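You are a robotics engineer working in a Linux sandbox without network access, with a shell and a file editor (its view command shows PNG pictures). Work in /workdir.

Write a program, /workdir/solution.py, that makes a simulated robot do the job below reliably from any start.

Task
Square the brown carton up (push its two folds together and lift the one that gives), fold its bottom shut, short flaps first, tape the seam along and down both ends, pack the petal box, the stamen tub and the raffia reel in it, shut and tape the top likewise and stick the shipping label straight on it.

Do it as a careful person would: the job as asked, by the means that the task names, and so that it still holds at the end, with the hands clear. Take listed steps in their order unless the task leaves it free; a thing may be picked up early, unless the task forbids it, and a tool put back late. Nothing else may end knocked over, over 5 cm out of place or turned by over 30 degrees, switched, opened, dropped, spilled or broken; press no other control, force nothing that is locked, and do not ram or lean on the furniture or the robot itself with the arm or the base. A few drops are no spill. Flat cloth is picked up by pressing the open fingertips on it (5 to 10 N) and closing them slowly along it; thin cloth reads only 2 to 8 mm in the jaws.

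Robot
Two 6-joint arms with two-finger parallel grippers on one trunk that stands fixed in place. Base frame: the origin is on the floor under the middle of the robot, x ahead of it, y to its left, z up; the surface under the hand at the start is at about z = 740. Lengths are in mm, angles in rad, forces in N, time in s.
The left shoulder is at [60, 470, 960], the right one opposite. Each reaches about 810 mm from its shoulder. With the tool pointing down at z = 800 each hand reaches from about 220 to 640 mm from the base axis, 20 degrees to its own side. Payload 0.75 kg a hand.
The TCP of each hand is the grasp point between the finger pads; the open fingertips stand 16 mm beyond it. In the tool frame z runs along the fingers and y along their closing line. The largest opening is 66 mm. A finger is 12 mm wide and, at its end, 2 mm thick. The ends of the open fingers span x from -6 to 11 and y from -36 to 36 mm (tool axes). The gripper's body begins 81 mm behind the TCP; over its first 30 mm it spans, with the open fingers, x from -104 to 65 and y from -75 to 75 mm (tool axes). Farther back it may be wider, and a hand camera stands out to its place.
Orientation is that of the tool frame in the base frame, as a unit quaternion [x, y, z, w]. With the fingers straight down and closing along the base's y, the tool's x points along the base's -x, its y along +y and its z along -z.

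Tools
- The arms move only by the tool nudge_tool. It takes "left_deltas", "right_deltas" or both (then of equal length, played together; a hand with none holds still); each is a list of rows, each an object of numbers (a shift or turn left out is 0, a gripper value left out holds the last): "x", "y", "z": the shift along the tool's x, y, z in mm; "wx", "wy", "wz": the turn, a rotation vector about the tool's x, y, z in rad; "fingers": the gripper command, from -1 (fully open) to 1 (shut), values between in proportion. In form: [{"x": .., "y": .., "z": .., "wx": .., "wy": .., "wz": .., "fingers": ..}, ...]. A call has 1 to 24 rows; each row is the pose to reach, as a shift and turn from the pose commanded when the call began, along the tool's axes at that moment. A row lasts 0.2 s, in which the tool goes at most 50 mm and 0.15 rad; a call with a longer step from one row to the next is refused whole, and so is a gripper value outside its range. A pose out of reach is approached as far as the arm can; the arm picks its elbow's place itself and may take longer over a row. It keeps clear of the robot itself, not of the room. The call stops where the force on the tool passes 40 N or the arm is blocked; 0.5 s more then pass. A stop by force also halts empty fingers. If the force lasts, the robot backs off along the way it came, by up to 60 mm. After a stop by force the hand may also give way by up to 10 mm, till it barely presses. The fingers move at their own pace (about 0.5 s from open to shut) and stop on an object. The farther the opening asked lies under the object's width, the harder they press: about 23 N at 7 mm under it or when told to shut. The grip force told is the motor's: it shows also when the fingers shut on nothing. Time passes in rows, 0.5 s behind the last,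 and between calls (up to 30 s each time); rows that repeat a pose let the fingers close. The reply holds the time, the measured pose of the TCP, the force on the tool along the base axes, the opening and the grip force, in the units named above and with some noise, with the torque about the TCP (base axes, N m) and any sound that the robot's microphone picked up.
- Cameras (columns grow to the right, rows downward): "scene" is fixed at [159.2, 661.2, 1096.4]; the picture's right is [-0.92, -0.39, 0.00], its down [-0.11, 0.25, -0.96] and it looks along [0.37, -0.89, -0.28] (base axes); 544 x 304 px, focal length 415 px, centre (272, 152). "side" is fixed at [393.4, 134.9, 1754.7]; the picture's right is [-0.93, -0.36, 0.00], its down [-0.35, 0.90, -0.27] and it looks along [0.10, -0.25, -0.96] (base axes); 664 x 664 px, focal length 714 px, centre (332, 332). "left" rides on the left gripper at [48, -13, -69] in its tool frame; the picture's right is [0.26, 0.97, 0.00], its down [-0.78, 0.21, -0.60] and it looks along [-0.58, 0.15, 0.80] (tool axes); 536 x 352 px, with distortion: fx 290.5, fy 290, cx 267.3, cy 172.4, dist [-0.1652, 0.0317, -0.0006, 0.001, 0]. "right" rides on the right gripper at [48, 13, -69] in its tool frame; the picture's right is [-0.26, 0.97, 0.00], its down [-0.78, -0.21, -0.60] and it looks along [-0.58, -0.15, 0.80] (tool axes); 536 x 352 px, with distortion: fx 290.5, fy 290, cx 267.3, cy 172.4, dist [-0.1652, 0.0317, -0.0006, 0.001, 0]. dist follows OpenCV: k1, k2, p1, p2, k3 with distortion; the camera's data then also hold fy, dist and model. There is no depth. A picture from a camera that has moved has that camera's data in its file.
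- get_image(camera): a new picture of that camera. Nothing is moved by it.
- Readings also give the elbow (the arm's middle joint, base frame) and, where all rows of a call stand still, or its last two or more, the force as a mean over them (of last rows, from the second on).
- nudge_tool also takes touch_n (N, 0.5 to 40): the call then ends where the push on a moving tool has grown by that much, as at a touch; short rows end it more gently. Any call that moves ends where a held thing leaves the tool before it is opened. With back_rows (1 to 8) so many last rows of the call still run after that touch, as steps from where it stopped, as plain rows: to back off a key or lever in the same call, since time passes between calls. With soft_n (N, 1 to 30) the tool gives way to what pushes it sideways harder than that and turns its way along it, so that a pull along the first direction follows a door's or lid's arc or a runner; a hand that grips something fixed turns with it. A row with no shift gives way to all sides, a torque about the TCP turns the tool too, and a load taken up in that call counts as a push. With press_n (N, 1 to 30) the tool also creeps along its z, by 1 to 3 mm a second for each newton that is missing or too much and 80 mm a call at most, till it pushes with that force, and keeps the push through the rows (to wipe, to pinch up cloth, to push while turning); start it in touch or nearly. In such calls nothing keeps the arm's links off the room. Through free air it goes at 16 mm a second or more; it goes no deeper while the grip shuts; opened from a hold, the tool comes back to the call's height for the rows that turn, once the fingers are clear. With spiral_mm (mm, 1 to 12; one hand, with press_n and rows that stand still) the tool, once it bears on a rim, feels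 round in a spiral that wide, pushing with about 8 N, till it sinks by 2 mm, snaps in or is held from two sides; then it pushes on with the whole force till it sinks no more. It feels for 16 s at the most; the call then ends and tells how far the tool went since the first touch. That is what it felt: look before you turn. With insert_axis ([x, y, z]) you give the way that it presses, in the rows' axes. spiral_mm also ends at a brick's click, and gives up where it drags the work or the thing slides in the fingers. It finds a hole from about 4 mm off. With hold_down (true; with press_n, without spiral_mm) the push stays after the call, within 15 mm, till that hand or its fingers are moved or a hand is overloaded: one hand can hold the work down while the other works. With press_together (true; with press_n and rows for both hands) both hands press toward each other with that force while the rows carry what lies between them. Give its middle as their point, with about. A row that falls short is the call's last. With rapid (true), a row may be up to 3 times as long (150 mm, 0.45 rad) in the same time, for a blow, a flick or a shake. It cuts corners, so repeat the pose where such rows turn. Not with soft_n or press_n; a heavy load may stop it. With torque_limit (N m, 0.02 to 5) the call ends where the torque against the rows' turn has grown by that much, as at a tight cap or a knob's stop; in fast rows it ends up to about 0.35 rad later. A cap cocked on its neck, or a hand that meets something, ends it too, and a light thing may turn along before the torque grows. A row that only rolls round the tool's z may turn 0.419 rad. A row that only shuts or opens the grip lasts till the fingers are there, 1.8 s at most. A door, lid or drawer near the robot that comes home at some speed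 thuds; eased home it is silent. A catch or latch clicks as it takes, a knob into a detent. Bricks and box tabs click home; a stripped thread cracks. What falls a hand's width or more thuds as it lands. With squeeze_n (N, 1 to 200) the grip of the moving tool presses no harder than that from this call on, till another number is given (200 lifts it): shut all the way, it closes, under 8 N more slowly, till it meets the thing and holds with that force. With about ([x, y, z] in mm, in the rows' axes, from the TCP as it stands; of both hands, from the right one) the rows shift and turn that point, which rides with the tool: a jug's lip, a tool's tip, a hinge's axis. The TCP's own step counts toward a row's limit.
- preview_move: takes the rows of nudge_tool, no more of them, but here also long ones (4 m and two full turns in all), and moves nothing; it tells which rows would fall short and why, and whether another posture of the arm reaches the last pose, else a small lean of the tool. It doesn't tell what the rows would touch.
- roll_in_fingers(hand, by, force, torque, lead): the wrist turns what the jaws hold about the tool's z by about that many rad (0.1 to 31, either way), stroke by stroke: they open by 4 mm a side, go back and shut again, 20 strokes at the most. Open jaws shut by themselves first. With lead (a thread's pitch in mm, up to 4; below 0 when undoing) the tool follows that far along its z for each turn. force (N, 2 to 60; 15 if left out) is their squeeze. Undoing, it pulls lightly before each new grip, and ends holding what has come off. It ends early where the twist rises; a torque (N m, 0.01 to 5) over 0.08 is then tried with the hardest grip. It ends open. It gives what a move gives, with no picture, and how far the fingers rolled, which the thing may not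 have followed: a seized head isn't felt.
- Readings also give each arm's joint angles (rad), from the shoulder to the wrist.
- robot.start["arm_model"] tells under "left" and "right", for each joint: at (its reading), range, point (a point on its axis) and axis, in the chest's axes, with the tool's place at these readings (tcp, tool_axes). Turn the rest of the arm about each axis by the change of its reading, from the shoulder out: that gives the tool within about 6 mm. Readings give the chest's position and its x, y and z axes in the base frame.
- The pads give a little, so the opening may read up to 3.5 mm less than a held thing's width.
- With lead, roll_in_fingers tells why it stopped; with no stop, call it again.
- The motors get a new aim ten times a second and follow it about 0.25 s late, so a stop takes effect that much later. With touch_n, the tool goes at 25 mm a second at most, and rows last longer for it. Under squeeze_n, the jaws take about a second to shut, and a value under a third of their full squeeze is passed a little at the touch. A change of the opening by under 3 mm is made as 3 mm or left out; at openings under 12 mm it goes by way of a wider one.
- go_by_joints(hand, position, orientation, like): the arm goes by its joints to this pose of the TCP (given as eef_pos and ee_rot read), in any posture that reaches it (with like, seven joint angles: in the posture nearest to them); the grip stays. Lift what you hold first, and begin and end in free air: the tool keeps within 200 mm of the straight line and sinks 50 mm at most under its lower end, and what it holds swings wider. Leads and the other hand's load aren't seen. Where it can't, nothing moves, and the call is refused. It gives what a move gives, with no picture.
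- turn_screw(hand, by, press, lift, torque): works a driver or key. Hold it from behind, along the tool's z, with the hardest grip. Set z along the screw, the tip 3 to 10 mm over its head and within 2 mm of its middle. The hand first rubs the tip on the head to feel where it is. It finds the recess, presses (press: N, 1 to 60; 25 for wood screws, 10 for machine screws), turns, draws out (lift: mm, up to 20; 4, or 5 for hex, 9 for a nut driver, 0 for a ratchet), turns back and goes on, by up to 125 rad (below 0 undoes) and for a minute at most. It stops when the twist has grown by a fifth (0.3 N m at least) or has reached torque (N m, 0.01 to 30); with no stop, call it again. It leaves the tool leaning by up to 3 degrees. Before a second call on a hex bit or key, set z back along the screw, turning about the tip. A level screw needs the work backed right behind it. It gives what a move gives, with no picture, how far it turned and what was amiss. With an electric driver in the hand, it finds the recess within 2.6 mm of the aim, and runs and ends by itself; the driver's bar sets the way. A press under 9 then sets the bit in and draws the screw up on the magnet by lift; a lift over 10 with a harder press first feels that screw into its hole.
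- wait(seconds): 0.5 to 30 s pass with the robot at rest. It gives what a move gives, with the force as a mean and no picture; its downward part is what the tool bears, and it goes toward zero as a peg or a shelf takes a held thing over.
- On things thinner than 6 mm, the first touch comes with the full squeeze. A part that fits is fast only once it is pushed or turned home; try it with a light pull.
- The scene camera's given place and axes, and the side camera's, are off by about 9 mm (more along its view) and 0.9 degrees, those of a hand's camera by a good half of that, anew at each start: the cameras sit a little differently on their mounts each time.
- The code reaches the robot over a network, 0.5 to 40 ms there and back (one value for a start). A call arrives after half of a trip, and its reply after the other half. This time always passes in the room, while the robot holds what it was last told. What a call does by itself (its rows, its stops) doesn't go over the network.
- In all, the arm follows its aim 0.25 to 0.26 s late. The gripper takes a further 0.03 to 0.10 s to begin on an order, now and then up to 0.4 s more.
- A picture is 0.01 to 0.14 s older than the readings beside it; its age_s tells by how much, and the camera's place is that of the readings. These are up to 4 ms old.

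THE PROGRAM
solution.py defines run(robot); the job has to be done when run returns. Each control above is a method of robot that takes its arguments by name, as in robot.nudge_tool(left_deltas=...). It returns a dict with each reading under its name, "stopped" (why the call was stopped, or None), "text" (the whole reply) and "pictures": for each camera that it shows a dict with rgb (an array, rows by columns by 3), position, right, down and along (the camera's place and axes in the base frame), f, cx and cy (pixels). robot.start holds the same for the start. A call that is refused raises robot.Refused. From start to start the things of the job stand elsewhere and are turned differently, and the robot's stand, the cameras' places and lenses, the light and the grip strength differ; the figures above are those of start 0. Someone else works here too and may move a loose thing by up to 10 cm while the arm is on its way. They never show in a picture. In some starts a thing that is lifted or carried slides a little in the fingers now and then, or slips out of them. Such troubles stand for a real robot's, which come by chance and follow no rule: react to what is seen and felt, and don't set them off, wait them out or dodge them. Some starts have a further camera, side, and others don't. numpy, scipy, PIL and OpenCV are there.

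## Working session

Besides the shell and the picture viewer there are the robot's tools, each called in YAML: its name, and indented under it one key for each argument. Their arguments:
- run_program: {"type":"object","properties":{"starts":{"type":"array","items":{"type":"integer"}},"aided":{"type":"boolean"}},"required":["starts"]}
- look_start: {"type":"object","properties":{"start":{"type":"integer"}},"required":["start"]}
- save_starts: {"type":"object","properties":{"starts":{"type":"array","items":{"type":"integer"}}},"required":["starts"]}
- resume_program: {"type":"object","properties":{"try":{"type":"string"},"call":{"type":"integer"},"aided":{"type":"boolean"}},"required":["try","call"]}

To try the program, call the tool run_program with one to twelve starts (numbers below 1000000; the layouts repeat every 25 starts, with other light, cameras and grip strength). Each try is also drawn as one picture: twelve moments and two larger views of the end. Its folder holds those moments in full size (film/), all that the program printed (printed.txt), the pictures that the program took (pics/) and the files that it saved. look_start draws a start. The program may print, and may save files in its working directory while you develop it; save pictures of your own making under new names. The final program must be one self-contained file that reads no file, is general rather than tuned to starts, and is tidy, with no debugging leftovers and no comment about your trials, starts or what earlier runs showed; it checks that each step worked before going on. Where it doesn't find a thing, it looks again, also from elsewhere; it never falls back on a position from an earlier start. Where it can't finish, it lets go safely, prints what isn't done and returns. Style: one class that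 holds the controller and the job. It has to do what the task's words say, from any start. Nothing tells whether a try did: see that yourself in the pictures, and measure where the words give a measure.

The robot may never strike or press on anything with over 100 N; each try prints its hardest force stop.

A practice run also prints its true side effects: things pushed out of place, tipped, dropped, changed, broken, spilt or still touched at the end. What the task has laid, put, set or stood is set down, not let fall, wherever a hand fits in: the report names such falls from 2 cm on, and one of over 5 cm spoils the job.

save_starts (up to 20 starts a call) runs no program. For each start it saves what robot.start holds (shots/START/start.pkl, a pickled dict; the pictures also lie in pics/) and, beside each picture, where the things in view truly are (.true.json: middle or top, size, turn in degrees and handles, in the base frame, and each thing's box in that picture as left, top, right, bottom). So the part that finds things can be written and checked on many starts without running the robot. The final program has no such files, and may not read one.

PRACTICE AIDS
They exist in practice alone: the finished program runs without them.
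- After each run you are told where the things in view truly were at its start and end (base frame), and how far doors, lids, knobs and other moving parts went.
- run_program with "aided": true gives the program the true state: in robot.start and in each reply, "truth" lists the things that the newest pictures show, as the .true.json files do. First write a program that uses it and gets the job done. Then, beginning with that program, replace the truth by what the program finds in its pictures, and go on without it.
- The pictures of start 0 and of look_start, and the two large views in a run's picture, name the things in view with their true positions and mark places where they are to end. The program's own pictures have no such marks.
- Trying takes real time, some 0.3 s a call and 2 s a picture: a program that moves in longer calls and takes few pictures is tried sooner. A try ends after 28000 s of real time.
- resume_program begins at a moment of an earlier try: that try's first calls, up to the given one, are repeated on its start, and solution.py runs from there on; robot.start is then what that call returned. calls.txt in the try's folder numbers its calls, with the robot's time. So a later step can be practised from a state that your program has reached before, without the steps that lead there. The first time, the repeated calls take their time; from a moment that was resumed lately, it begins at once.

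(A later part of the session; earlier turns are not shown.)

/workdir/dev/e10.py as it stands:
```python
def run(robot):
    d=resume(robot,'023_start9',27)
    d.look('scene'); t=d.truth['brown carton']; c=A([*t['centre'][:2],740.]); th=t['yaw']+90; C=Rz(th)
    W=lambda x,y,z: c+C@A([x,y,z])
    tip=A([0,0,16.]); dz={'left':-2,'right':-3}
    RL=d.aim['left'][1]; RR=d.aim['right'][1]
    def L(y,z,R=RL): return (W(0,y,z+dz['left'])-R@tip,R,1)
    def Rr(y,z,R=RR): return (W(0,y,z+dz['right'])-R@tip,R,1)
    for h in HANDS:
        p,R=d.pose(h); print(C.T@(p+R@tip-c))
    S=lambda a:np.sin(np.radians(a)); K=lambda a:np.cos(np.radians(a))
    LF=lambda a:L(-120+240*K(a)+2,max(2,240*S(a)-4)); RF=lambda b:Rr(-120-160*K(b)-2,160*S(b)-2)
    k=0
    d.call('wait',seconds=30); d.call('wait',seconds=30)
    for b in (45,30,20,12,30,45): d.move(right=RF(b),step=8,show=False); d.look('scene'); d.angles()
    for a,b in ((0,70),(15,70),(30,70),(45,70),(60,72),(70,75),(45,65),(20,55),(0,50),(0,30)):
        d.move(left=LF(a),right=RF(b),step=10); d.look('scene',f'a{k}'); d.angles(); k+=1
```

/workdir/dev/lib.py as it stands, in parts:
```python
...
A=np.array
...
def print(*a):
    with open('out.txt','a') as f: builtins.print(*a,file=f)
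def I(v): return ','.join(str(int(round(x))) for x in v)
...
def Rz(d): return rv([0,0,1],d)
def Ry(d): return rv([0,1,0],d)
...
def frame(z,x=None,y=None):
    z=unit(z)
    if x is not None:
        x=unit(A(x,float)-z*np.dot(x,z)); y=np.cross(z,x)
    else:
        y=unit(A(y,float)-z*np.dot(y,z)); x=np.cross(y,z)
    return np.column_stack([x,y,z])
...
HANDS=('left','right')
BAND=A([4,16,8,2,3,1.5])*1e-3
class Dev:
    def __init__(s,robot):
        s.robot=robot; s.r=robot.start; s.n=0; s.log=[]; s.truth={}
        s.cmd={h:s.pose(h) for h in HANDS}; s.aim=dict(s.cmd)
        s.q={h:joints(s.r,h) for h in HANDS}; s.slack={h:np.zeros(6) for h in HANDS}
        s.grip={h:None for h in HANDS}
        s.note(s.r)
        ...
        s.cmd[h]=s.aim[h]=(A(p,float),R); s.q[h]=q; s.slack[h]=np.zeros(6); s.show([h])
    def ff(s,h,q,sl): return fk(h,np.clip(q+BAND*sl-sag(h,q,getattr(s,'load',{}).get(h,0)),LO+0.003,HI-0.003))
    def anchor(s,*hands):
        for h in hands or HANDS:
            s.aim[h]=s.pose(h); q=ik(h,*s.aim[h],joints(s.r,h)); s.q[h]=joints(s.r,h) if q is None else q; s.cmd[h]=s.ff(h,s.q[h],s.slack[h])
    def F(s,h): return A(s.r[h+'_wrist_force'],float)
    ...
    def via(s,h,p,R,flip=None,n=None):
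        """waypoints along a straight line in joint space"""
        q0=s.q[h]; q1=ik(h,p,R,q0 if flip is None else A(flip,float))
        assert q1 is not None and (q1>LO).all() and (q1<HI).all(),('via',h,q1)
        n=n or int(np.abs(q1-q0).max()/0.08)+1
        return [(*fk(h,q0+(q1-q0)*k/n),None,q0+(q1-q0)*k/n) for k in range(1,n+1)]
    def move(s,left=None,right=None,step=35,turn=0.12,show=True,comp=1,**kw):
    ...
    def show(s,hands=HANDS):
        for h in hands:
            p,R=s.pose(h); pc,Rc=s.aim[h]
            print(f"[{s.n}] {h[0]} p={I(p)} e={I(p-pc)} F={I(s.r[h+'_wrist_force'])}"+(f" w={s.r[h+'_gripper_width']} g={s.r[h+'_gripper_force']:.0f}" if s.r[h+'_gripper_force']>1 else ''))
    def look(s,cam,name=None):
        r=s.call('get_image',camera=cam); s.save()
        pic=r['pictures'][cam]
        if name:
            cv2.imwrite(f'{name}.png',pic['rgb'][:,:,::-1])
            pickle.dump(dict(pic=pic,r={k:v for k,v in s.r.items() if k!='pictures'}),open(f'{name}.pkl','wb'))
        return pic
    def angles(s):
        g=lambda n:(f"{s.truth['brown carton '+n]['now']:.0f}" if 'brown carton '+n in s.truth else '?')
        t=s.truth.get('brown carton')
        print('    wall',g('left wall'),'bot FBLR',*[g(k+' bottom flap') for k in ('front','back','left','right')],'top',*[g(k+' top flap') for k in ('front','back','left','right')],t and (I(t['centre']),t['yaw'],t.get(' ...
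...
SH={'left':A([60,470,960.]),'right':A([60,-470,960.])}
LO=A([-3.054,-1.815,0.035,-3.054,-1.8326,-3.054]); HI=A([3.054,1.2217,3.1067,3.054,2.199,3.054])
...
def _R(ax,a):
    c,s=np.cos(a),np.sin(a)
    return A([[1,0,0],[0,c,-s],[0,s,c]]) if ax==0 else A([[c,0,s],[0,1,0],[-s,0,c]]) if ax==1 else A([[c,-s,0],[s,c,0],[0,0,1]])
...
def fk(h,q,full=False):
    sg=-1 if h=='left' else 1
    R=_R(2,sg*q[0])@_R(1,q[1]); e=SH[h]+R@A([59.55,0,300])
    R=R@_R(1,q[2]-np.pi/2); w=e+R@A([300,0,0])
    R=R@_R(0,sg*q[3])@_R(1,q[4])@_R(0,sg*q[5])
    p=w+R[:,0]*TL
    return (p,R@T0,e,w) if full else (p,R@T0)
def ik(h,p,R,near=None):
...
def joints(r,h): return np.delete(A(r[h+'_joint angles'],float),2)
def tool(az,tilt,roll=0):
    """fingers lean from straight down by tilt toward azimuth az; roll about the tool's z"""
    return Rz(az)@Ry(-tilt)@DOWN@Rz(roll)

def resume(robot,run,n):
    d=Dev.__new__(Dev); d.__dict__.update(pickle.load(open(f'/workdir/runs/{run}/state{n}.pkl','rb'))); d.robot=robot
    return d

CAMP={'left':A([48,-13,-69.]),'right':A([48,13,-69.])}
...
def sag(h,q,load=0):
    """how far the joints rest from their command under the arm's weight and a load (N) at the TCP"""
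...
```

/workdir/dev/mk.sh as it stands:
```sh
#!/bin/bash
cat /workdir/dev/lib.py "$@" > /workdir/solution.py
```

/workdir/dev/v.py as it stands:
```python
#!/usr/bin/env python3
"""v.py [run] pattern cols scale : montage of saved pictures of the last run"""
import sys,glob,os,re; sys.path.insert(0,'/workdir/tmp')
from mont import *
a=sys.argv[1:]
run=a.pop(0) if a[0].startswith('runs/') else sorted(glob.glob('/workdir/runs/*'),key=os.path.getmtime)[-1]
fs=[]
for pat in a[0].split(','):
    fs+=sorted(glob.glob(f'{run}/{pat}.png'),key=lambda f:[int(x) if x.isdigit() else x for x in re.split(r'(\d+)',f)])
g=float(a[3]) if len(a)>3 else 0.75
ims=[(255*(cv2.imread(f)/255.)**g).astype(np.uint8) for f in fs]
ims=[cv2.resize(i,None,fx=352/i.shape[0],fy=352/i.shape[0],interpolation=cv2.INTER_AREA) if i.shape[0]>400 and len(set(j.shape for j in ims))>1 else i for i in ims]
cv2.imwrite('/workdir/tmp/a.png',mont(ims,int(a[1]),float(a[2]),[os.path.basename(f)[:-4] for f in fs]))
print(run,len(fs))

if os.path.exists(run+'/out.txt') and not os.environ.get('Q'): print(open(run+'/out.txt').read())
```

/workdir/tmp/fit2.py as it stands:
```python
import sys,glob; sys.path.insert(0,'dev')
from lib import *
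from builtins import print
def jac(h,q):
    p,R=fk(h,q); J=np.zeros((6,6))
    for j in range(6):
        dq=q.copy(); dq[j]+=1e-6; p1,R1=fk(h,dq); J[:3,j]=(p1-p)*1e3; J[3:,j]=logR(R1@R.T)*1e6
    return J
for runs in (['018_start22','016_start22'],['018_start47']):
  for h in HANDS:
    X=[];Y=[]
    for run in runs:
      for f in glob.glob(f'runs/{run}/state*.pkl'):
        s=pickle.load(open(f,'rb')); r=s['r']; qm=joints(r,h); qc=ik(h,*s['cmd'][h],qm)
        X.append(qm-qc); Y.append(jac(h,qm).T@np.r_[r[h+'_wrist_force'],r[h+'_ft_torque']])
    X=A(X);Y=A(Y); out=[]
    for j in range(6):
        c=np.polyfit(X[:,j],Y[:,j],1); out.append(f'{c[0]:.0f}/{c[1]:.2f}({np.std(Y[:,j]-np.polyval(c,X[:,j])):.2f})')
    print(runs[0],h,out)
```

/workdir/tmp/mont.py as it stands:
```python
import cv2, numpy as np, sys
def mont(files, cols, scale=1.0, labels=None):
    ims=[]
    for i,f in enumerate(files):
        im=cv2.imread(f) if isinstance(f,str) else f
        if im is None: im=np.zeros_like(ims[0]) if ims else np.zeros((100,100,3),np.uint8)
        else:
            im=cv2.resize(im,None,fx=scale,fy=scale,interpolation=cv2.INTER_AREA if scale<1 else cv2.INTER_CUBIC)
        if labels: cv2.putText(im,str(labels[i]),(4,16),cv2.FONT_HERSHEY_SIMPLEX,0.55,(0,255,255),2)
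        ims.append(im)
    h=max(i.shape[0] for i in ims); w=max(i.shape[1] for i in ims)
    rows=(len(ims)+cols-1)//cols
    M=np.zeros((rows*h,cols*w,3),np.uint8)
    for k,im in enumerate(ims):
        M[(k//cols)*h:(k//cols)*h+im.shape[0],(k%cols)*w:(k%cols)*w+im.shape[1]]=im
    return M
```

resume_program:
  try: "023_start9"
  call: 27
  aided: true

```text
start 9: the program ran to its end; ended at 116 s after 35 calls; force stops 0; side effects: none; picture: runs/025_start9/film.png
truly, at the start (base frame, mm): brown carton middle [433.0, -36.0, 742.0], turned -104.0 degrees; petal box middle [319.0, 286.0, 760.0], turned -106.0 degrees; brown carton inside top [390.0, -25.0, 828.0], turned -104.0 degrees; stamen tub middle [453.0, 343.0, 769.0], turned -90.0 degrees; raffia reel middle [442.0, 235.0, 765.0], turned -84.0 degrees; shipping label middle [560.0, 308.0, 815.0], turned -118.0 degrees; brown carton left bottom flap middle [354.0, 19.0, 749.0], turned to 0.0 degrees (shut 90.0, open 0.0); brown carton front bottom flap middle [342.0, -14.0, 742.0], turned to 0.0 degrees (shut 90.0, open 0.0); brown carton left wall middle [441.0, -2.0, 749.0], turned to 2.0 degrees (shut 90.0, open 0.0); brown carton back bottom flap middle [302.0, -179.0, 752.0], turned to 0.0 degrees (shut 90.0, open 0.0); brown carton back wall middle [393.0, -201.0, 752.0], turned to 178.0 degrees (shut 90.0, open 0.0); brown carton left top flap middle [529.0, -23.0, 749.0], turned to 0.0 degrees (shut 90.0, open 0.0); brown carton front top flap middle [524.0, -58.0, 742.0], turned to 0.0 degrees (shut 90.0, open 0.0); brown carton back top flap middle [484.0, -223.0, 752.0], turned to 0.0 degrees (shut 90.0, open 0.0); label feeder middle [583.0, 296.0, 777.0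], turned -118.0 degrees; carton leaflet middle [776.0, -47.0, 873.0], turned -77.0 degrees
truly, at the end (base frame, mm): brown carton middle [432.0, -27.0, 742.0], turned -104.0 degrees; petal box middle [319.0, 286.0, 760.0], turned -106.0 degrees; brown carton inside top [389.0, -16.0, 828.0], turned -104.0 degrees; stamen tub middle [453.0, 343.0, 769.0], turned -90.0 degrees; raffia reel middle [440.0, 237.0, 765.0], turned -85.0 degrees; shipping label middle [560.0, 308.0, 815.0], turned -118.0 degrees; brown carton left wall middle [456.0, 69.0, 826.0], turned to 74.0 degrees (shut 90.0, open 0.0); brown carton right wall middle [396.0, -167.0, 825.0], turned to 74.0 degrees (shut 90.0, open 0.0); brown carton left top flap middle [543.0, 47.0, 826.0], turned to 0.0 degrees (shut 90.0, open 0.0); brown carton left bottom flap middle [369.0, 91.0, 826.0], turned to 0.0 degrees (shut 90.0, open 0.0); brown carton right top flap middle [484.0, -189.0, 825.0], turned to -0.0 degrees (shut 90.0, open 0.0); brown carton right bottom flap middle [309.0, -145.0, 825.0], turned to -0.0 degrees (shut 90.0, open 0.0); brown carton front top flap middle [523.0, -50.0, 742.0], turned to -0.0 degrees (shut 90.0, open 0.0); brown carton front bottom flap middle [341.0, -4.0, 742.0], turned to -0.0 degrees (shut 90.0, open 0.0); label feeder middle [583.0, 296.0, 777.0], turned -118.0 degrees; brown carton back wall middle [421.0, -72.0, 909.0], turned to 106.0 degrees (shut 90.0, open 0.0)
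truly, parts that move: brown carton left bottom flap turns from 90 (shut) to 0 (open) degrees: 0 at the start, 0 to 0 on the way, 0 at the end; brown carton front bottom flap turns from 90 (shut) to 0 (open) degrees: 0 at the start, 0 to 0 on the way, -0 at the end; brown carton left wall turns from 90 (shut) to 0 (open) degrees: 2 at the start, 2 to 135 on the way, 74 at the end; brown carton back bottom flap turns from 90 (shut) to 0 (open) degrees: 0 at the start, 0 to 0 on the way, 0 at the end; brown carton back wall turns from 90 (shut) to 0 (open) degrees: 178 at the start, 45 to 178 on the way, 106 at the end; brown carton left top flap turns from 90 (shut) to 0 (open) degrees: 0 at the start, 0 to 0 on the way, 0 at the end; brown carton front top flap turns from 90 (shut) to 0 (open) degrees: 0 at the start, 0 to 0.1 on the way, -0 at the end; brown carton back top flap turns from 90 (shut) to 0 (open) degrees: 0 at the start, 0 to 0.1 on the way, 0.1 at the end
```

```bash
cd /workdir; python3 dev/v.py 'a*' 4 0.7
```

```text
/workdir/runs/025_start9 10
[  3.7 120.2  -1.3]
[   6.4 -219.2  137.7]
    wall 46 bot FBLR 0 0 0 -0 top 0 0 0 -0 ('435,-21,742', -104.0, 0)
    wall 30 bot FBLR 0 0 0 -0 top 0 0 0 -0 ('437,-20,742', -104.0, 0)
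    wall 21 bot FBLR 0 0 0 -0 top 0 0 0 -0 ('437,-20,742', -105.0, 0)
    wall 13 bot FBLR 0 0 0 -0 top 0 0 0 -0 ('437,-20,742', -105.0, 0)
    wall 30 bot FBLR 0 0 0 -0 top 0 0 0 -0 ('438,-19,742', -105.0, 0)
    wall 46 bot FBLR 0 0 0 -0 top 0 0 0 -0 ('437,-19,742', -104.0, 0)
[43] l p=470,106,752 e=2,2,-1 F=8,-5,-2 w=0.0 g=18
[43] r p=391,-197,899 e=2,0,-2 F=-6,-6,-1 w=0.0 g=19
    wall 72 bot FBLR 0 0 0 -0 top 0 0 0 -0 ('435,-18,743', -105.0, 0)
[45] l p=466,102,796 e=0,6,-14 F=0,2,-5 w=0.0 g=18
[45] r p=391,-196,899 e=2,0,-2 F=-5,-7,0 w=0.0 g=19
    wall 83 bot FBLR 0 0 0 -0 top 0 0 0 -0 ('432,-20,764', -104.0, 11)
[47] l p=463,79,857 e=3,6,-11 F=2,3,-4 w=0.0 g=18
[47] r p=391,-196,899 e=2,1,-2 F=-5,-6,2 w=0.0 g=19
    wall 99 bot FBLR 0 0 0 -0 top 0 0 0 -0 ('430,-32,794', -105.0, 26)
[49] l p=455,41,911 e=5,5,-7 F=-1,6,-1 w=0.0 g=19
[49] r p=392,-196,899 e=2,1,-1 F=-5,-6,1 w=0.0 g=18
    wall 116 bot FBLR 0 0 0 -0 top 0 0 0 -0 ('426,-52,821', -105.0, 42)
[51] l p=443,-8,954 e=6,4,-2 F=-7,12,0 w=0.0 g=18
[51] r p=393,-192,900 e=2,0,-3 F=-6,-6,-2 w=0.0 g=19
    wall 133 bot FBLR 0 0 0 -0 top 0 0 0 -0 ('420,-77,842', -106.0, 57)
[53] l p=454,-27,971 e=26,22,-2 F=4,15,6 w=0.0 g=18
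[53] r p=395,-195,896 e=2,-11,-9 F=-12,-18,-4 w=0.0 g=18
    wall 135 bot FBLR 0 0 0 -0 top 0 0 0 -0 ('429,-80,850', -112.0, 64)
[55] l p=458,42,916 e=8,6,-2 F=10,-2,4 w=0.0 g=18
[55] r p=389,-210,892 e=3,-1,-3 F=6,3,0 w=0.0 g=19
    wall 110 bot FBLR 0 0 0 -0 top 0 0 0 -0 ('429,-49,823', -105.0, 43)
[57] l p=464,92,824 e=0,2,-5 F=2,-1,2 w=0.0 g=18
[57] r p=381,-232,878 e=1,1,-4 F=6,4,-1 w=0.0 g=19
    wall 74 bot FBLR -0 0 0 -0 top -0 0 0 -0 ('432,-27,742', -104.0, 0)
[59] l p=466,105,752 e=-2,1,-2 F=-3,3,10 w=0.0 g=18
[59] r p=378,-243,869 e=2,0,-4 F=7,4,-2 w=0.0 g=18
    wall 74 bot FBLR -0 0 0 -0 top -0 0 0 -0 ('432,-27,742', -104.0, 0)
[61] l p=466,105,752 e=-2,1,-2 F=-3,3,11 w=0.0 g=18
[61] r p=369,-277,828 e=2,0,-3 F=0,0,3 w=0.0 g=19
    wall 74 bot FBLR -0 0 0 -0 top -0 0 0 -0 ('432,-27,742', -104.0, 0)
```

View /workdir/tmp/a.png

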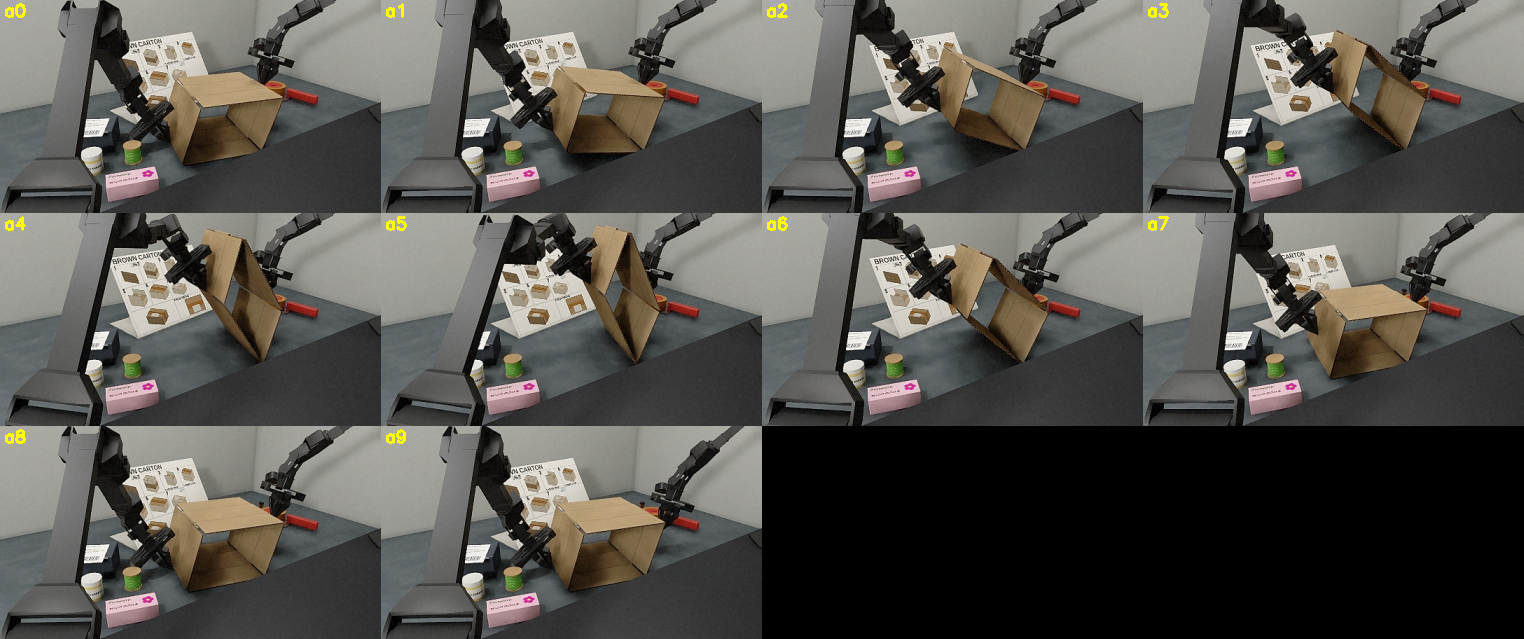

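```bash
cd /workdir
cat > dev/e11.py <<'E'
def clamp_pose(s,B,c,g,phi,beta,gap):
    u=A([np.sin(np.radians(phi)),0,np.cos(np.radians(phi))]); b=np.radians(beta); y=A([0,s,0.])
    R=B@frame(-y*np.cos(b)-u*np.sin(b),x=-u*np.cos(b)+y*np.sin(b))
    return (c+B@(A([g[0],s*(120+gap),g[1]]))-R@A([-4,0,16.]),R,-1)
def turn(d,B,c,g,phi,rot,c1,yaw,beta=28,open_=35):
    P=lambda B,c,gap:dict(left=clamp_pose(1,B,c,g,phi,beta,gap),right=clamp_pose(-1,B,c,g,phi,beta,gap))
    up=A([0,0,90.])
    W=P(B,c+up,open_)
    d.move(left=d.via('left',*W['left'][:2],n=10),right=d.via('right',*W['right'][:2],n=10))
    d.move(**P(B,c,open_)); d.anchor()
    d.move(**P(B,c,8),step=10)
    gap=8
    for k in range(12):
        gap-=3; d.move(**P(B,c,gap),show=False)
        f=(d.F('left')-d.F('right'))@B[:,1]/2
        if f>14: break
    print('gap',gap,f); d.show(); d.look('scene',f'a{d.n}'); d.angles()
    top=740+185
    def S(t):
        Bt=Rz(yaw*t)@B@Ry(rot*t); ct=c+(c1-c)*t; ct[2]=top
        return P(Bt,ct,gap)
    d.move(**S(0),step=15); d.look('scene',f'a{d.n}'); d.angles()
    for ts in ((.17,.33,.5),(.67,.83,1)):
        W=[S(t) for t in ts]; d.move(left=[w['left'] for w in W],right=[w['right'] for w in W],turn=0.08); d.look('scene',f'a{d.n}'); d.angles()
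    B1=Rz(yaw)@B@Ry(rot)
    d.move(**P(B1,c1+[0,0,15],gap),step=15); d.move(**P(B1,c1,gap),step=5); d.look('scene'); d.angles()
    d.move(**P(B1,c1,30),step=6); d.anchor(); d.look('scene',f'a{d.n}'); d.angles()
def run(robot):
    d=resume(robot,'025_start9',62)
    t=d.truth['brown carton']; th=t['yaw']+90; C=Rz(th); a=np.radians(74)
    c=A([*t['centre'][:2],740.])+C@A([0,-110*np.cos(a),85])
    d.move(left=(d.aim['left'][0]+C@A([-20,25,130]),None,-1),right=(d.aim['right'][0]+[0,-30,100],None,-1))
    turn(d,C,c,(0,25),-60,90,A([420,-70,740+135.5]),-th)
E
dev/mk.sh dev/e11.py; python3 dev/mock.py 025 62
```

```text
    turn(d,C,c,(0,25),-60,90,A([420,-70,740+135.5]),-th)
    ~~~~^^^^^^^^^^^^^^^^^^^^^^^^^^^^^^^^^^^^^^^^^^^^^^^^
  File "/workdir/solution.py", line 212, in turn
    W=[S(t) for t in ts]; d.move(left=[w['left'] for w in W],right=[w['right'] for w in W],turn=0.08); d.look('scene',f'a{d.n}'); d.angles()
                          ~~~~~~^^^^^^^^^^^^^^^^^^^^^^^^^^^^^^^^^^^^^^^^^^^^^^^^^^^^^^^^^^^^^^^^^^^^^
  File "/workdir/solution.py", line 88, in move
    assert q is not None and (q>LO).all() and (q<HI).all(),('reach',h,aim[0],q)
           ^^^^^^^^^^^^^^^^^^^^^^^^^^^^^^^^^^^^^^^^^^^^^^^
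AssertionError: ('reach', 'left', array([448.4,  47.8, 952. ]), array([0.6, 0.5, 1.8, 1.8, 0.8, 3.1]))
```

```bash
cd /workdir; cat > tmp/t1.py <<'E'
exec(open('dev/lib.py').read()); exec(open('dev/e11.py').read())
from builtins import print
for h,s in (('left',1),('right',-1)):
  for roll in (0,180):
    for c in ([420,-70,925],[480,-170,925]):
      o=[]
      for phi in (-60,-15,30):
        p,R,_=clamp_pose(s,np.eye(3),A(c,float),(0,15),phi,28,0); R=R@Rz(roll)
        q=ik(h,p,R); o.append('None' if q is None else str(q))
      print(h,roll,c,*o)
E
python3 tmp/t1.py
```

```text
left 0 [420, -70, 925] [0.7 0.4 2.1 2.5 0.7 2.5] [ 0.6  0.4  1.8  1.6  0.7 -2.3] [ 0.5  0.6  1.5  1.3  1.2 -1.4]
left 0 [480, -170, 925] [0.8 0.6 1.6 2.4 0.5 2.7] [ 0.7  0.7  1.3  1.3  0.7 -1.9] [ 0.6  0.9  0.8  1.2  1.2 -1. ]
left 180 [420, -70, 925] [ 0.7  0.4  2.1  2.5  0.7 -0.7] [0.6 0.4 1.8 1.6 0.7 0.8] [0.5 0.6 1.5 1.3 1.2 1.7]
left 180 [480, -170, 925] [ 0.8  0.6  1.6  2.4  0.5 -0.5] [0.7 0.7 1.3 1.3 0.7 1.2] [0.6 0.9 0.8 1.2 1.2 2.1]
right 0 [420, -70, 925] [0.3 0.2 2.3 2.1 1.  2.6] [ 0.3  0.2  2.1  1.5  1.  -2.5] [ 0.2  0.4  1.8  1.2  1.4 -1.6]
right 0 [480, -170, 925] [-0.   0.3  2.2  1.7  1.1  2.7] [-0.   0.4  1.9  1.2  1.2 -2.5] [-0.   0.6  1.5  1.1  1.6 -1.6]
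right 180 [420, -70, 925] [ 0.3  0.2  2.3  2.1  1.  -0.6] [0.3 0.2 2.1 1.5 1.  0.7] [0.2 0.4 1.8 1.2 1.4 1.5]
right 180 [480, -170, 925] [-0.   0.3  2.2  1.7  1.1 -0.4] [-0.   0.4  1.9  1.2  1.2  0.7] [-0.   0.6  1.5  1.1  1.6  1.5]
```

```bash
cd /workdir; sed -i 's/x=-u\*np.cos(b)+y\*np.sin(b))/x=u*np.cos(b)-y*np.sin(b))/; s/R@A(\[-4,0,16.\])/R@A([4,0,16.])/' dev/e11.py; dev/mk.sh dev/e11.py; python3 dev/mock.py 025 62
```

```text
mock ok
```

resume_program:
  try: "025_start9"
  call: 62
  aided: true

```text
start 9: the program ran to its end; ended at 146 s after 27 calls; force stops 1, the hardest at 40 N; side effects: none; picture: runs/026_start9/film.png
truly, at the start (base frame, mm): brown carton middle [433.0, -36.0, 742.0], turned -104.0 degrees; petal box middle [319.0, 286.0, 760.0], turned -106.0 degrees; brown carton inside top [390.0, -25.0, 828.0], turned -104.0 degrees; stamen tub middle [453.0, 343.0, 769.0], turned -90.0 degrees; raffia reel middle [442.0, 235.0, 765.0], turned -84.0 degrees; shipping label middle [560.0, 308.0, 815.0], turned -118.0 degrees; brown carton left bottom flap middle [354.0, 19.0, 749.0], turned to 0.0 degrees (shut 90.0, open 0.0); brown carton front bottom flap middle [342.0, -14.0, 742.0], turned to 0.0 degrees (shut 90.0, open 0.0); brown carton left wall middle [441.0, -2.0, 749.0], turned to 2.0 degrees (shut 90.0, open 0.0); brown carton back bottom flap middle [302.0, -179.0, 752.0], turned to 0.0 degrees (shut 90.0, open 0.0); brown carton back wall middle [393.0, -201.0, 752.0], turned to 178.0 degrees (shut 90.0, open 0.0); brown carton left top flap middle [529.0, -23.0, 749.0], turned to 0.0 degrees (shut 90.0, open 0.0); brown carton front top flap middle [524.0, -58.0, 742.0], turned to 0.0 degrees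 (shut 90.0, open 0.0); brown carton back top flap middle [484.0, -223.0, 752.0], turned to 0.0 degrees (shut 90.0, open 0.0); label feeder middle [583.0, 296.0, 777.0], turned -118.0 degrees; carton leaflet middle [776.0, -47.0, 873.0], turned -77.0 degrees
truly, at the end (base frame, mm): brown carton middle [375.0, -85.0, 876.0], turned -52.0 degrees; petal box middle [319.0, 286.0, 760.0], turned -106.0 degrees; brown carton inside top [444.0, -32.0, 921.0], turned -52.0 degrees; stamen tub middle [453.0, 343.0, 769.0], turned -90.0 degrees; raffia reel middle [440.0, 237.0, 765.0], turned -85.0 degrees; shipping label middle [560.0, 308.0, 815.0], turned -118.0 degrees; brown carton right wall middle [534.0, -171.0, 876.0], turned to 58.7 degrees (shut 90.0, open 0.0); brown carton left wall middle [388.0, 23.0, 876.0], turned to 58.7 degrees (shut 90.0, open 0.0); brown carton left bottom flap middle [388.0, 22.0, 966.0], turned to 0.9 degrees (shut 90.0, open 0.0); brown carton right bottom flap middle [534.0, -171.0, 966.0], turned to 1.0 degrees (shut 90.0, open 0.0); brown carton right top flap middle [534.0, -171.0, 787.0], turned to -0.0 degrees (shut 90.0, open 0.0); brown carton left top flap middle [388.0, 23.0, 787.0], turned to 0.0 degrees (shut 90.0, open 0.0); brown carton back wall middle [547.0, -64.0, 876.0], turned to 121.3 degrees (shut 90.0, open 0.0); brown carton front bottom flap middle [375.0, -85.0, 970.0], turned to 0.0 degrees (shut 90.0, open 0.0); brown carton back bottom flap middle [547.0, -64.0, 970.0], turned to 0.1 degrees (shut 90.0, open 0.0); brown carton front top flap middle [376.0, -84.0, 783.0], turned to 0.8 degrees (shut 90.0, open 0.0)
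truly, parts that move: brown carton left bottom flap turns from 90 (shut) to 0 (open) degrees: 0 at the start, 0 to 0.9 on the way, 0.9 at the end; brown carton front bottom flap turns from 90 (shut) to 0 (open) degrees: 0 at the start, 0 to 0.1 on the way, 0 at the end; brown carton left wall turns from 90 (shut) to 0 (open) degrees: 2 at the start, 2 to 135 on the way, 58.7 at the end; brown carton back bottom flap turns from 90 (shut) to 0 (open) degrees: 0 at the start, 0 to 0.1 on the way, 0.1 at the end; brown carton back wall turns from 90 (shut) to 0 (open) degrees: 178 at the start, 45 to 178 on the way, 121.3 at the end; brown carton left top flap turns from 90 (shut) to 0 (open) degrees: 0 at the start, 0 to 0 on the way, 0 at the end; brown carton front top flap turns from 90 (shut) to 0 (open) degrees: 0 at the start, 0 to 1.2 on the way, 0.8 at the end; brown carton back top flap turns from 90 (shut) to 0 (open) degrees: 0 at the start, 0 to 0.3 on the way, 0.3 at the end
```

```bash
cd /workdir; python3 dev/v.py 'a*' 3 0.8
```

```text
/workdir/runs/026_start9 5
[63] l p=455,134,874 e=0,1,-10 F=6,-5,-2
[63] r p=370,-306,927 e=2,2,-3 F=-1,0,-6
[64] l p=462,110,934 e=0,0,-8 F=6,-4,-4
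[64] r p=380,-220,940 e=0,1,-2 F=1,0,4
[65] l p=462,111,857 e=0,0,5 F=-23,8,22
[65] r p=383,-220,852 e=3,2,0 F=-3,-2,5
  TEXT 66 ['stopped in row 3 (left hand): the force on the tool passed its limit at 40 N (the readings are from after the stop); the commanded pose is now the measured one']
[66] l p=466,98,846 e=0,0,0 F=3,-5,-4
[66] r p=386,-202,851 e=0,0,0 F=2,2,0
gap -25 19.574999038051963
[77] l p=466,68,863 e=18,16,11 F=-6,20,8
[77] r p=402,-177,851 e=7,-13,-1 F=-8,-20,9
    wall 85 bot FBLR 0 0 0 -0 top 0 0 0 -0 ('439,-55,742', -105.0, 0)
[79] l p=466,71,952 e=17,19,0 F=2,17,-4
[79] r p=401,-176,940 e=7,-13,-12 F=-5,-18,-7
    wall 85 bot FBLR 0 0 0 -0 top 0 0 0 -0 ('434,-54,831', -105.0, 2)
[81] l p=454,48,954 e=2,3,8 F=-7,4,1
[81] r p=424,-176,943 e=-1,-1,-4 F=-7,-2,1
    wall 61 bot FBLR 0 0 0 1 top 1 0 0 -0 ('376,-84,876', -56.0, 90)
[83] l p=450,45,937 e=3,4,9 F=-8,5,1
[83] r p=448,-184,926 e=1,-2,-3 F=-8,-2,2
    wall 59 bot FBLR 0 0 1 1 top 1 0 0 -0 ('375,-84,876', -53.0, 90)
[85] l p=451,45,903 e=4,4,9 F=2,0,3
[85] r p=446,-184,893 e=-1,-3,-1 F=2,0,2
[86] l p=451,45,887 e=4,4,8 F=0,0,2
[86] r p=446,-184,877 e=-1,-3,-2 F=1,0,3
    wall 59 bot FBLR 0 0 1 1 top 1 0 0 -0 ('375,-85,876', -52.0, 90)
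[88] l p=450,98,885 e=3,2,6 F=7,-4,-4
[88] r p=445,-237,874 e=-2,-1,-5 F=7,2,-4
    wall 59 bot FBLR 0 0 1 1 top 1 0 0 -0 ('375,-85,876', -52.0, 90)
```

View /workdir/tmp/a.png

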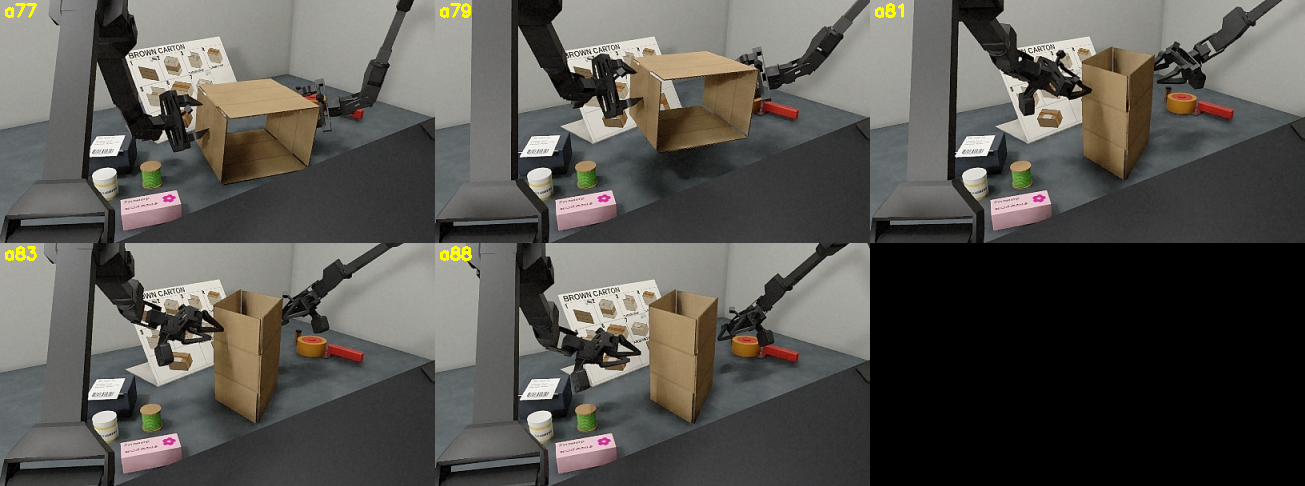

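```bash
cd /workdir; cat > tmp/fit4.py <<'E'
exec(open('tmp/fit2.py').read().split('for runs')[0])
for run,ns in (('026_start9',(72,74,75,76,77,79,81)),('023_start9',(19,21,23))):
  for n in ns:
    s=pickle.load(open(f'runs/{run}/state{n}.pkl','rb')); r=s['r']; o=f'{n} '
    for h in HANDS:
        qm=joints(r,h); dq=(qm-s['q'][h])*1e3; tau=jac(h,qm).T@np.r_[r[h+'_wrist_force'],r[h+'_ft_torque']]
        o+=f" {h[0]} dq {I(dq)} tau {tau} M {A(r[h+'_ft_torque'])}"
    print(o)
E
python3 tmp/fit4.py
```

```text
72  l dq -10,-19,2,-4,2,-6 tau [-0.4 -1.1  0.8 -0.3  0.7 -0. ] M [-0.   0.  -0.2] r dq -4,-1,11,7,1,1 tau [-0.1 -1.4  0.9 -0.1  0.8 -0. ] M [ 0.2 -0.2  0. ]
74  l dq -22,-20,5,-1,3,-6 tau [-2.  -1.6  1.5 -0.5  0.8 -0. ] M [ 0.   0.1 -0.3] r dq -14,0,11,13,0,8 tau [-2.  -1.4  1.3  0.7  0.7  0.1] M [ 0.3 -0.2 -0.2]
75  l dq -28,-22,7,-2,1,-6 tau [-2.9 -1.9  1.5 -0.4  0.8  0. ] M [ 0.1  0.1 -0.4] r dq -22,-2,10,7,1,12 tau [-2.7 -2.   1.6  0.9  1.   0.1] M [ 0.4 -0.2 -0.1]
76  l dq -35,-24,7,-5,-1,-7 tau [-3.5 -1.8  2.2 -0.6  0.7 -0. ] M [ 0.1  0.1 -0.4] r dq -23,-1,9,12,3,13 tau [-3.1 -2.6  1.4  1.1  1.3  0.1] M [ 0.5 -0.3 -0.2]
77  l dq -41,-24,6,-1,-3,-8 tau [-5.2 -2.8  2.1 -0.4  0.7 -0.1] M [ 0.2  0.1 -0.5] r dq -30,-3,12,12,3,12 tau [-4.3 -2.3  3.6  1.3  1.   0.1] M [ 0.3 -0.2 -0. ]
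79  l dq -42,-9,8,-8,-16,-21 tau [-7.3  2.7  3.5 -0.9 -2.1 -0.3] M [ 0.5 -0.1 -0.3] r dq -28,14,11,11,-9,-1 tau [-4.6  3.4  6.7  0.8 -2.4 -0. ] M [ 0.1 -0.1 -0. ]
81  l dq -5,-23,12,4,-10,-18 tau [ 1.2 -0.3  1.7 -0.5  1.1  0. ] M [ 0.  -0.1  0.2] r dq 1,2,6,-2,-5,3 tau [ 1.2 -0.4  1.7 -0.5  0.7  0. ] M [-0.1 -0.  -0.2]
19  l dq -18,-3,8,-9,-4,1 tau [-2.7 -2.4  1.7 -0.8  1.5 -0. ] M [ 0.   0.1 -0.1] r dq -11,6,2,-2,-5,-10 tau [-1.8 -0.9  4.8 -0.8  1.6 -0. ] M [-0.  -0.2 -0.1]
21  l dq -29,0,2,-17,-5,-1 tau [-4.7 -2.9  2.1 -1.3  1.5 -0.1] M [ 0.1  0.  -0.1] r dq -27,1,8,-13,0,-13 tau [-4.  -1.8  8.8 -1.6  2.9 -0. ] M [-0.2 -0.3 -0.1]
23  l dq -29,0,-2,-21,-5,-1 tau [-6.2 -2.5  2.2 -1.5  1.2 -0.1] M [ 0.   0.1 -0.1] r dq -27,21,6,-8,-9,-24 tau [-4.6  3.4  5.6 -1.8  0.8 -0.1] M [ 0.  -0.2  0. ]
```

```bash
cd /workdir; python3 - <<'E'
s=open('dev/lib.py').read()
s=s.replace("def ff(s,h,q,sl): return fk(h,np.clip(q+BAND*sl-sag(h,q,getattr(s,'load',{}).get(h,0)),LO+0.003,HI-0.003))",
"def ff(s,h,q,sl): return fk(h,np.clip(q+BAND*sl-sag(h,q)+give(h,q,s.push[h]),LO+0.003,HI-0.003))")
s=s.replace("s.grip={h:None for h in HANDS}","s.grip={h:None for h in HANDS}; s.push={h:np.zeros(3) for h in HANDS}")
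s=s.replace("d.robot=robot\n","d.robot=robot\n    if not hasattr(d,'push'): d.push={h:np.zeros(3) for h in HANDS}\n")
s+='''
KP=A([165,320,350,90,170,15.])
def axes(h,q):
    p,R,e,w=fk(h,q,True); sg=-1 if h=='left' else 1
    R0=_R(2,sg*q[0]); R2=R0@_R(1,q[1]+q[2]-np.pi/2); R3=R2@_R(0,sg*q[3])
    return p,[(SH[h],A([0,0,sg])),(SH[h],R0[:,1]),(e,R0[:,1]),(w,sg*R2[:,0]),(w,R3[:,1]),(w,sg*R[:,2])]
def give(h,q,F):
    p,ax=axes(h,q)
    return A([np.cross(p-o,F)@a for o,a in ax])*1e-3/KP
'''
open('dev/lib.py','w').write(s)
s=open('dev/e11.py').read()
s=s.replace("if f>14: break\n","""if f>7: break
    d.push=dict(left=-B[:,1]*10,right=B[:,1]*10); d.move(**P(B,c,gap),show=False)
""").replace("beta=28","beta=36").replace("-60,90,A","-50,90,A")
s=s.replace("for ts in ((.17,.33,.5),(.67,.83,1)):","for ts in ((.1,),(.2,),(.3,),(.45,),(.6,),(.8,),(1,)):")
s=s.replace("    d.move(**P(B1,c1,30)","    d.push={h:np.zeros(3) for h in HANDS}; d.move(**P(B1,c1,30)")
s=s.replace("W=[S(t) for t in ts];","W=[S(t) for t in ts]; y=(Rz(yaw*ts[-1])@B)[:,1]; d.push=dict(left=-y*10,right=y*10);")
s=s.replace("d.look('scene',f'a{d.n}'); d.angles()\n    B1","d.look('scene',f'a{d.n}'); d.look('right',f'b{d.n}'); d.angles()\n    B1")
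open('dev/e11.py','w').write(s)
E
dev/mk.sh dev/e11.py; python3 dev/mock.py 025 62
```

```text
mock ok
```

resume_program:
  try: "025_start9"
  call: 62
  aided: true

```text
start 9: the program ran to its end; ended at 146 s after 41 calls; force stops 0; side effects: carton back is still touched; picture: runs/027_start9/film.png
truly, at the start (base frame, mm): brown carton middle [433.0, -36.0, 742.0], turned -104.0 degrees; petal box middle [319.0, 286.0, 760.0], turned -106.0 degrees; brown carton inside top [390.0, -25.0, 828.0], turned -104.0 degrees; stamen tub middle [453.0, 343.0, 769.0], turned -90.0 degrees; raffia reel middle [442.0, 235.0, 765.0], turned -84.0 degrees; shipping label middle [560.0, 308.0, 815.0], turned -118.0 degrees; brown carton left bottom flap middle [354.0, 19.0, 749.0], turned to 0.0 degrees (shut 90.0, open 0.0); brown carton front bottom flap middle [342.0, -14.0, 742.0], turned to 0.0 degrees (shut 90.0, open 0.0); brown carton left wall middle [441.0, -2.0, 749.0], turned to 2.0 degrees (shut 90.0, open 0.0); brown carton back bottom flap middle [302.0, -179.0, 752.0], turned to 0.0 degrees (shut 90.0, open 0.0); brown carton back wall middle [393.0, -201.0, 752.0], turned to 178.0 degrees (shut 90.0, open 0.0); brown carton left top flap middle [529.0, -23.0, 749.0], turned to 0.0 degrees (shut 90.0, open 0.0); brown carton front top flap middle [524.0, -58.0, 742.0], turned to 0.0 degrees (shut 90.0, open 0.0); brown carton back top flap middle [484.0, -223.0, 752.0], turned to 0.0 degrees (shut 90.0, open 0.0); label feeder middle [583.0, 296.0, 777.0], turned -118.0 degrees; carton leaflet middle [776.0, -47.0, 873.0], turned -77.0 degrees
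truly, at the end (base frame, mm): brown carton middle [473.0, 98.0, 742.0], turned -97.0 degrees; petal box middle [319.0, 286.0, 760.0], turned -106.0 degrees; brown carton inside top [429.0, 104.0, 828.0], turned -97.0 degrees; stamen tub middle [453.0, 343.0, 769.0], turned -90.0 degrees; raffia reel middle [438.0, 249.0, 765.0], turned -86.0 degrees; shipping label middle [560.0, 308.0, 815.0], turned -118.0 degrees; brown carton left wall middle [480.0, 153.0, 799.0], turned to 38.9 degrees (shut 90.0, open 0.0); brown carton left bottom flap middle [390.0, 164.0, 799.0], turned to 0.0 degrees (shut 90.0, open 0.0); brown carton back wall middle [456.0, -33.0, 852.0], turned to 141.1 degrees (shut 90.0, open 0.0); brown carton left top flap middle [569.0, 142.0, 799.0], turned to 0.0 degrees (shut 90.0, open 0.0); brown carton back bottom flap middle [363.0, -21.0, 852.0], turned to 0.2 degrees (shut 90.0, open 0.0); brown carton front bottom flap middle [380.0, 110.0, 742.0], turned to 0.1 degrees (shut 90.0, open 0.0); brown carton back top flap middle [549.0, -44.0, 852.0], turned to 0.4 degrees (shut 90.0, open 0.0); brown carton front top flap middle [566.0, 87.0, 742.0], turned to 0.1 degrees (shut 90.0, open 0.0); brown carton right wall middle [449.0, -87.0, 796.0], turned to 38.9 degrees (shut 90.0, open 0.0); brown carton right top flap middle [539.0, -99.0, 795.0], turned to -0.0 degrees (shut 90.0, open 0.0)
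truly, parts that move: brown carton left bottom flap turns from 90 (shut) to 0 (open) degrees: 0 at the start, 0 to 0 on the way, 0 at the end; brown carton front bottom flap turns from 90 (shut) to 0 (open) degrees: 0 at the start, 0 to 0.1 on the way, 0.1 at the end; brown carton left wall turns from 90 (shut) to 0 (open) degrees: 2 at the start, 2 to 79.1 on the way, 38.9 at the end; brown carton back bottom flap turns from 90 (shut) to 0 (open) degrees: 0 at the start, 0 to 0.2 on the way, 0.2 at the end; brown carton back wall turns from 90 (shut) to 0 (open) degrees: 178 at the start, 100.9 to 178 on the way, 141.1 at the end; brown carton left top flap turns from 90 (shut) to 0 (open) degrees: 0 at the start, 0 to 0 on the way, 0 at the end; brown carton front top flap turns from 90 (shut) to 0 (open) degrees: 0 at the start, 0 to 0.1 on the way, 0.1 at the end; brown carton back top flap turns from 90 (shut) to 0 (open) degrees: 0 at the start, 0 to 0.4 on the way, 0.4 at the end
```

```bash
cd /workdir; python3 dev/v.py 'a*' 4 0.7
```

```text
/workdir/runs/027_start9 10
[63] l p=455,134,874 e=0,1,-10 F=6,-5,-2
[63] r p=370,-306,927 e=2,2,-3 F=-1,0,-6
[64] l p=462,110,935 e=0,0,-9 F=6,-4,-3
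[64] r p=380,-219,942 e=1,1,-2 F=6,2,-3
[65] l p=458,112,846 e=-3,2,-8 F=-6,2,2
[65] r p=382,-220,853 e=3,1,-1 F=-4,-3,5
[66] l p=455,81,854 e=0,-3,0 F=-6,3,3
[66] r p=385,-194,852 e=0,0,-2 F=-3,-4,3
gap -13 7.0105822331348735
[74] l p=443,52,857 e=-7,-11,3 F=-4,5,3
[74] r p=388,-169,853 e=-3,5,-1 F=-3,-5,1
    wall 59 bot FBLR 0 0 0 -0 top 0 0 0 -0 ('452,-51,774', -92.0, 16)
[76] l p=436,50,955 e=-13,-14,1 F=0,1,-4
[76] r p=385,-166,955 e=-5,8,1 F=0,-1,-5
    wall 73 bot FBLR 0 0 0 -0 top 0 0 0 -0 ('456,-2,742', -99.0, 0)
[78] l p=438,48,958 e=-13,-14,4 F=-3,3,-2
[78] r p=392,-170,956 e=-6,7,2 F=0,0,-4
    wall 73 bot FBLR 0 0 0 -0 top 0 0 0 -0 ('456,-2,742', -99.0, 0)
[81] l p=441,46,958 e=-10,-14,4 F=-7,3,1
[81] r p=398,-173,955 e=-6,7,1 F=-6,-2,2
    wall 73 bot FBLR 0 0 0 -0 top 0 0 0 -0 ('456,-2,742', -99.0, 0)
[84] l p=444,46,957 e=-9,-12,4 F=-7,4,1
[84] r p=405,-176,954 e=-6,7,1 F=-6,-2,1
    wall 73 bot FBLR 0 0 0 -0 top 0 0 0 -0 ('456,-2,742', -99.0, 0)
[87] l p=445,44,954 e=-9,-12,4 F=-7,4,-1
[87] r p=415,-178,951 e=-7,7,1 F=-7,-2,1
    wall 73 bot FBLR 0 0 0 -0 top 0 0 0 -0 ('456,-2,742', -99.0, 0)
[90] l p=446,43,951 e=-8,-12,5 F=-8,5,0
[90] r p=425,-180,948 e=-5,8,2 F=-7,-2,0
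    wall 73 bot FBLR 0 0 0 -0 top 0 0 0 -0 ('456,-2,742', -99.0, 0)
[93] l p=446,42,944 e=-7,-12,5 F=-9,5,0
[93] r p=435,-181,942 e=-6,10,3 F=-7,-2,1
    wall 73 bot FBLR 0 0 0 -0 top 0 0 0 -0 ('456,-2,742', -99.0, 0)
[96] l p=443,41,938 e=-6,-12,8 F=-8,5,2
[96] r p=442,-182,934 e=-7,10,4 F=-9,-2,0
    wall 73 bot FBLR 0 0 0 -0 top 0 0 0 -0 ('456,-2,742', -99.0, 0)
[99] l p=443,39,905 e=-6,-13,10 F=0,-1,3
[99] r p=442,-183,899 e=-7,9,4 F=2,0,2
[100] l p=442,40,889 e=-6,-13,9 F=2,-2,3
[100] r p=442,-184,882 e=-7,9,2 F=0,0,2
    wall 43 bot FBLR 0 0 0 -0 top 0 0 0 -0 ('466,61,742', -99.0, 0)
[102] l p=450,93,880 e=2,-2,-1 F=8,-4,-3
[102] r p=448,-236,878 e=-1,0,-3 F=9,2,-3
    wall 39 bot FBLR 0 0 0 -0 top 0 0 0 -0 ('473,98,742', -97.0, 0)
```

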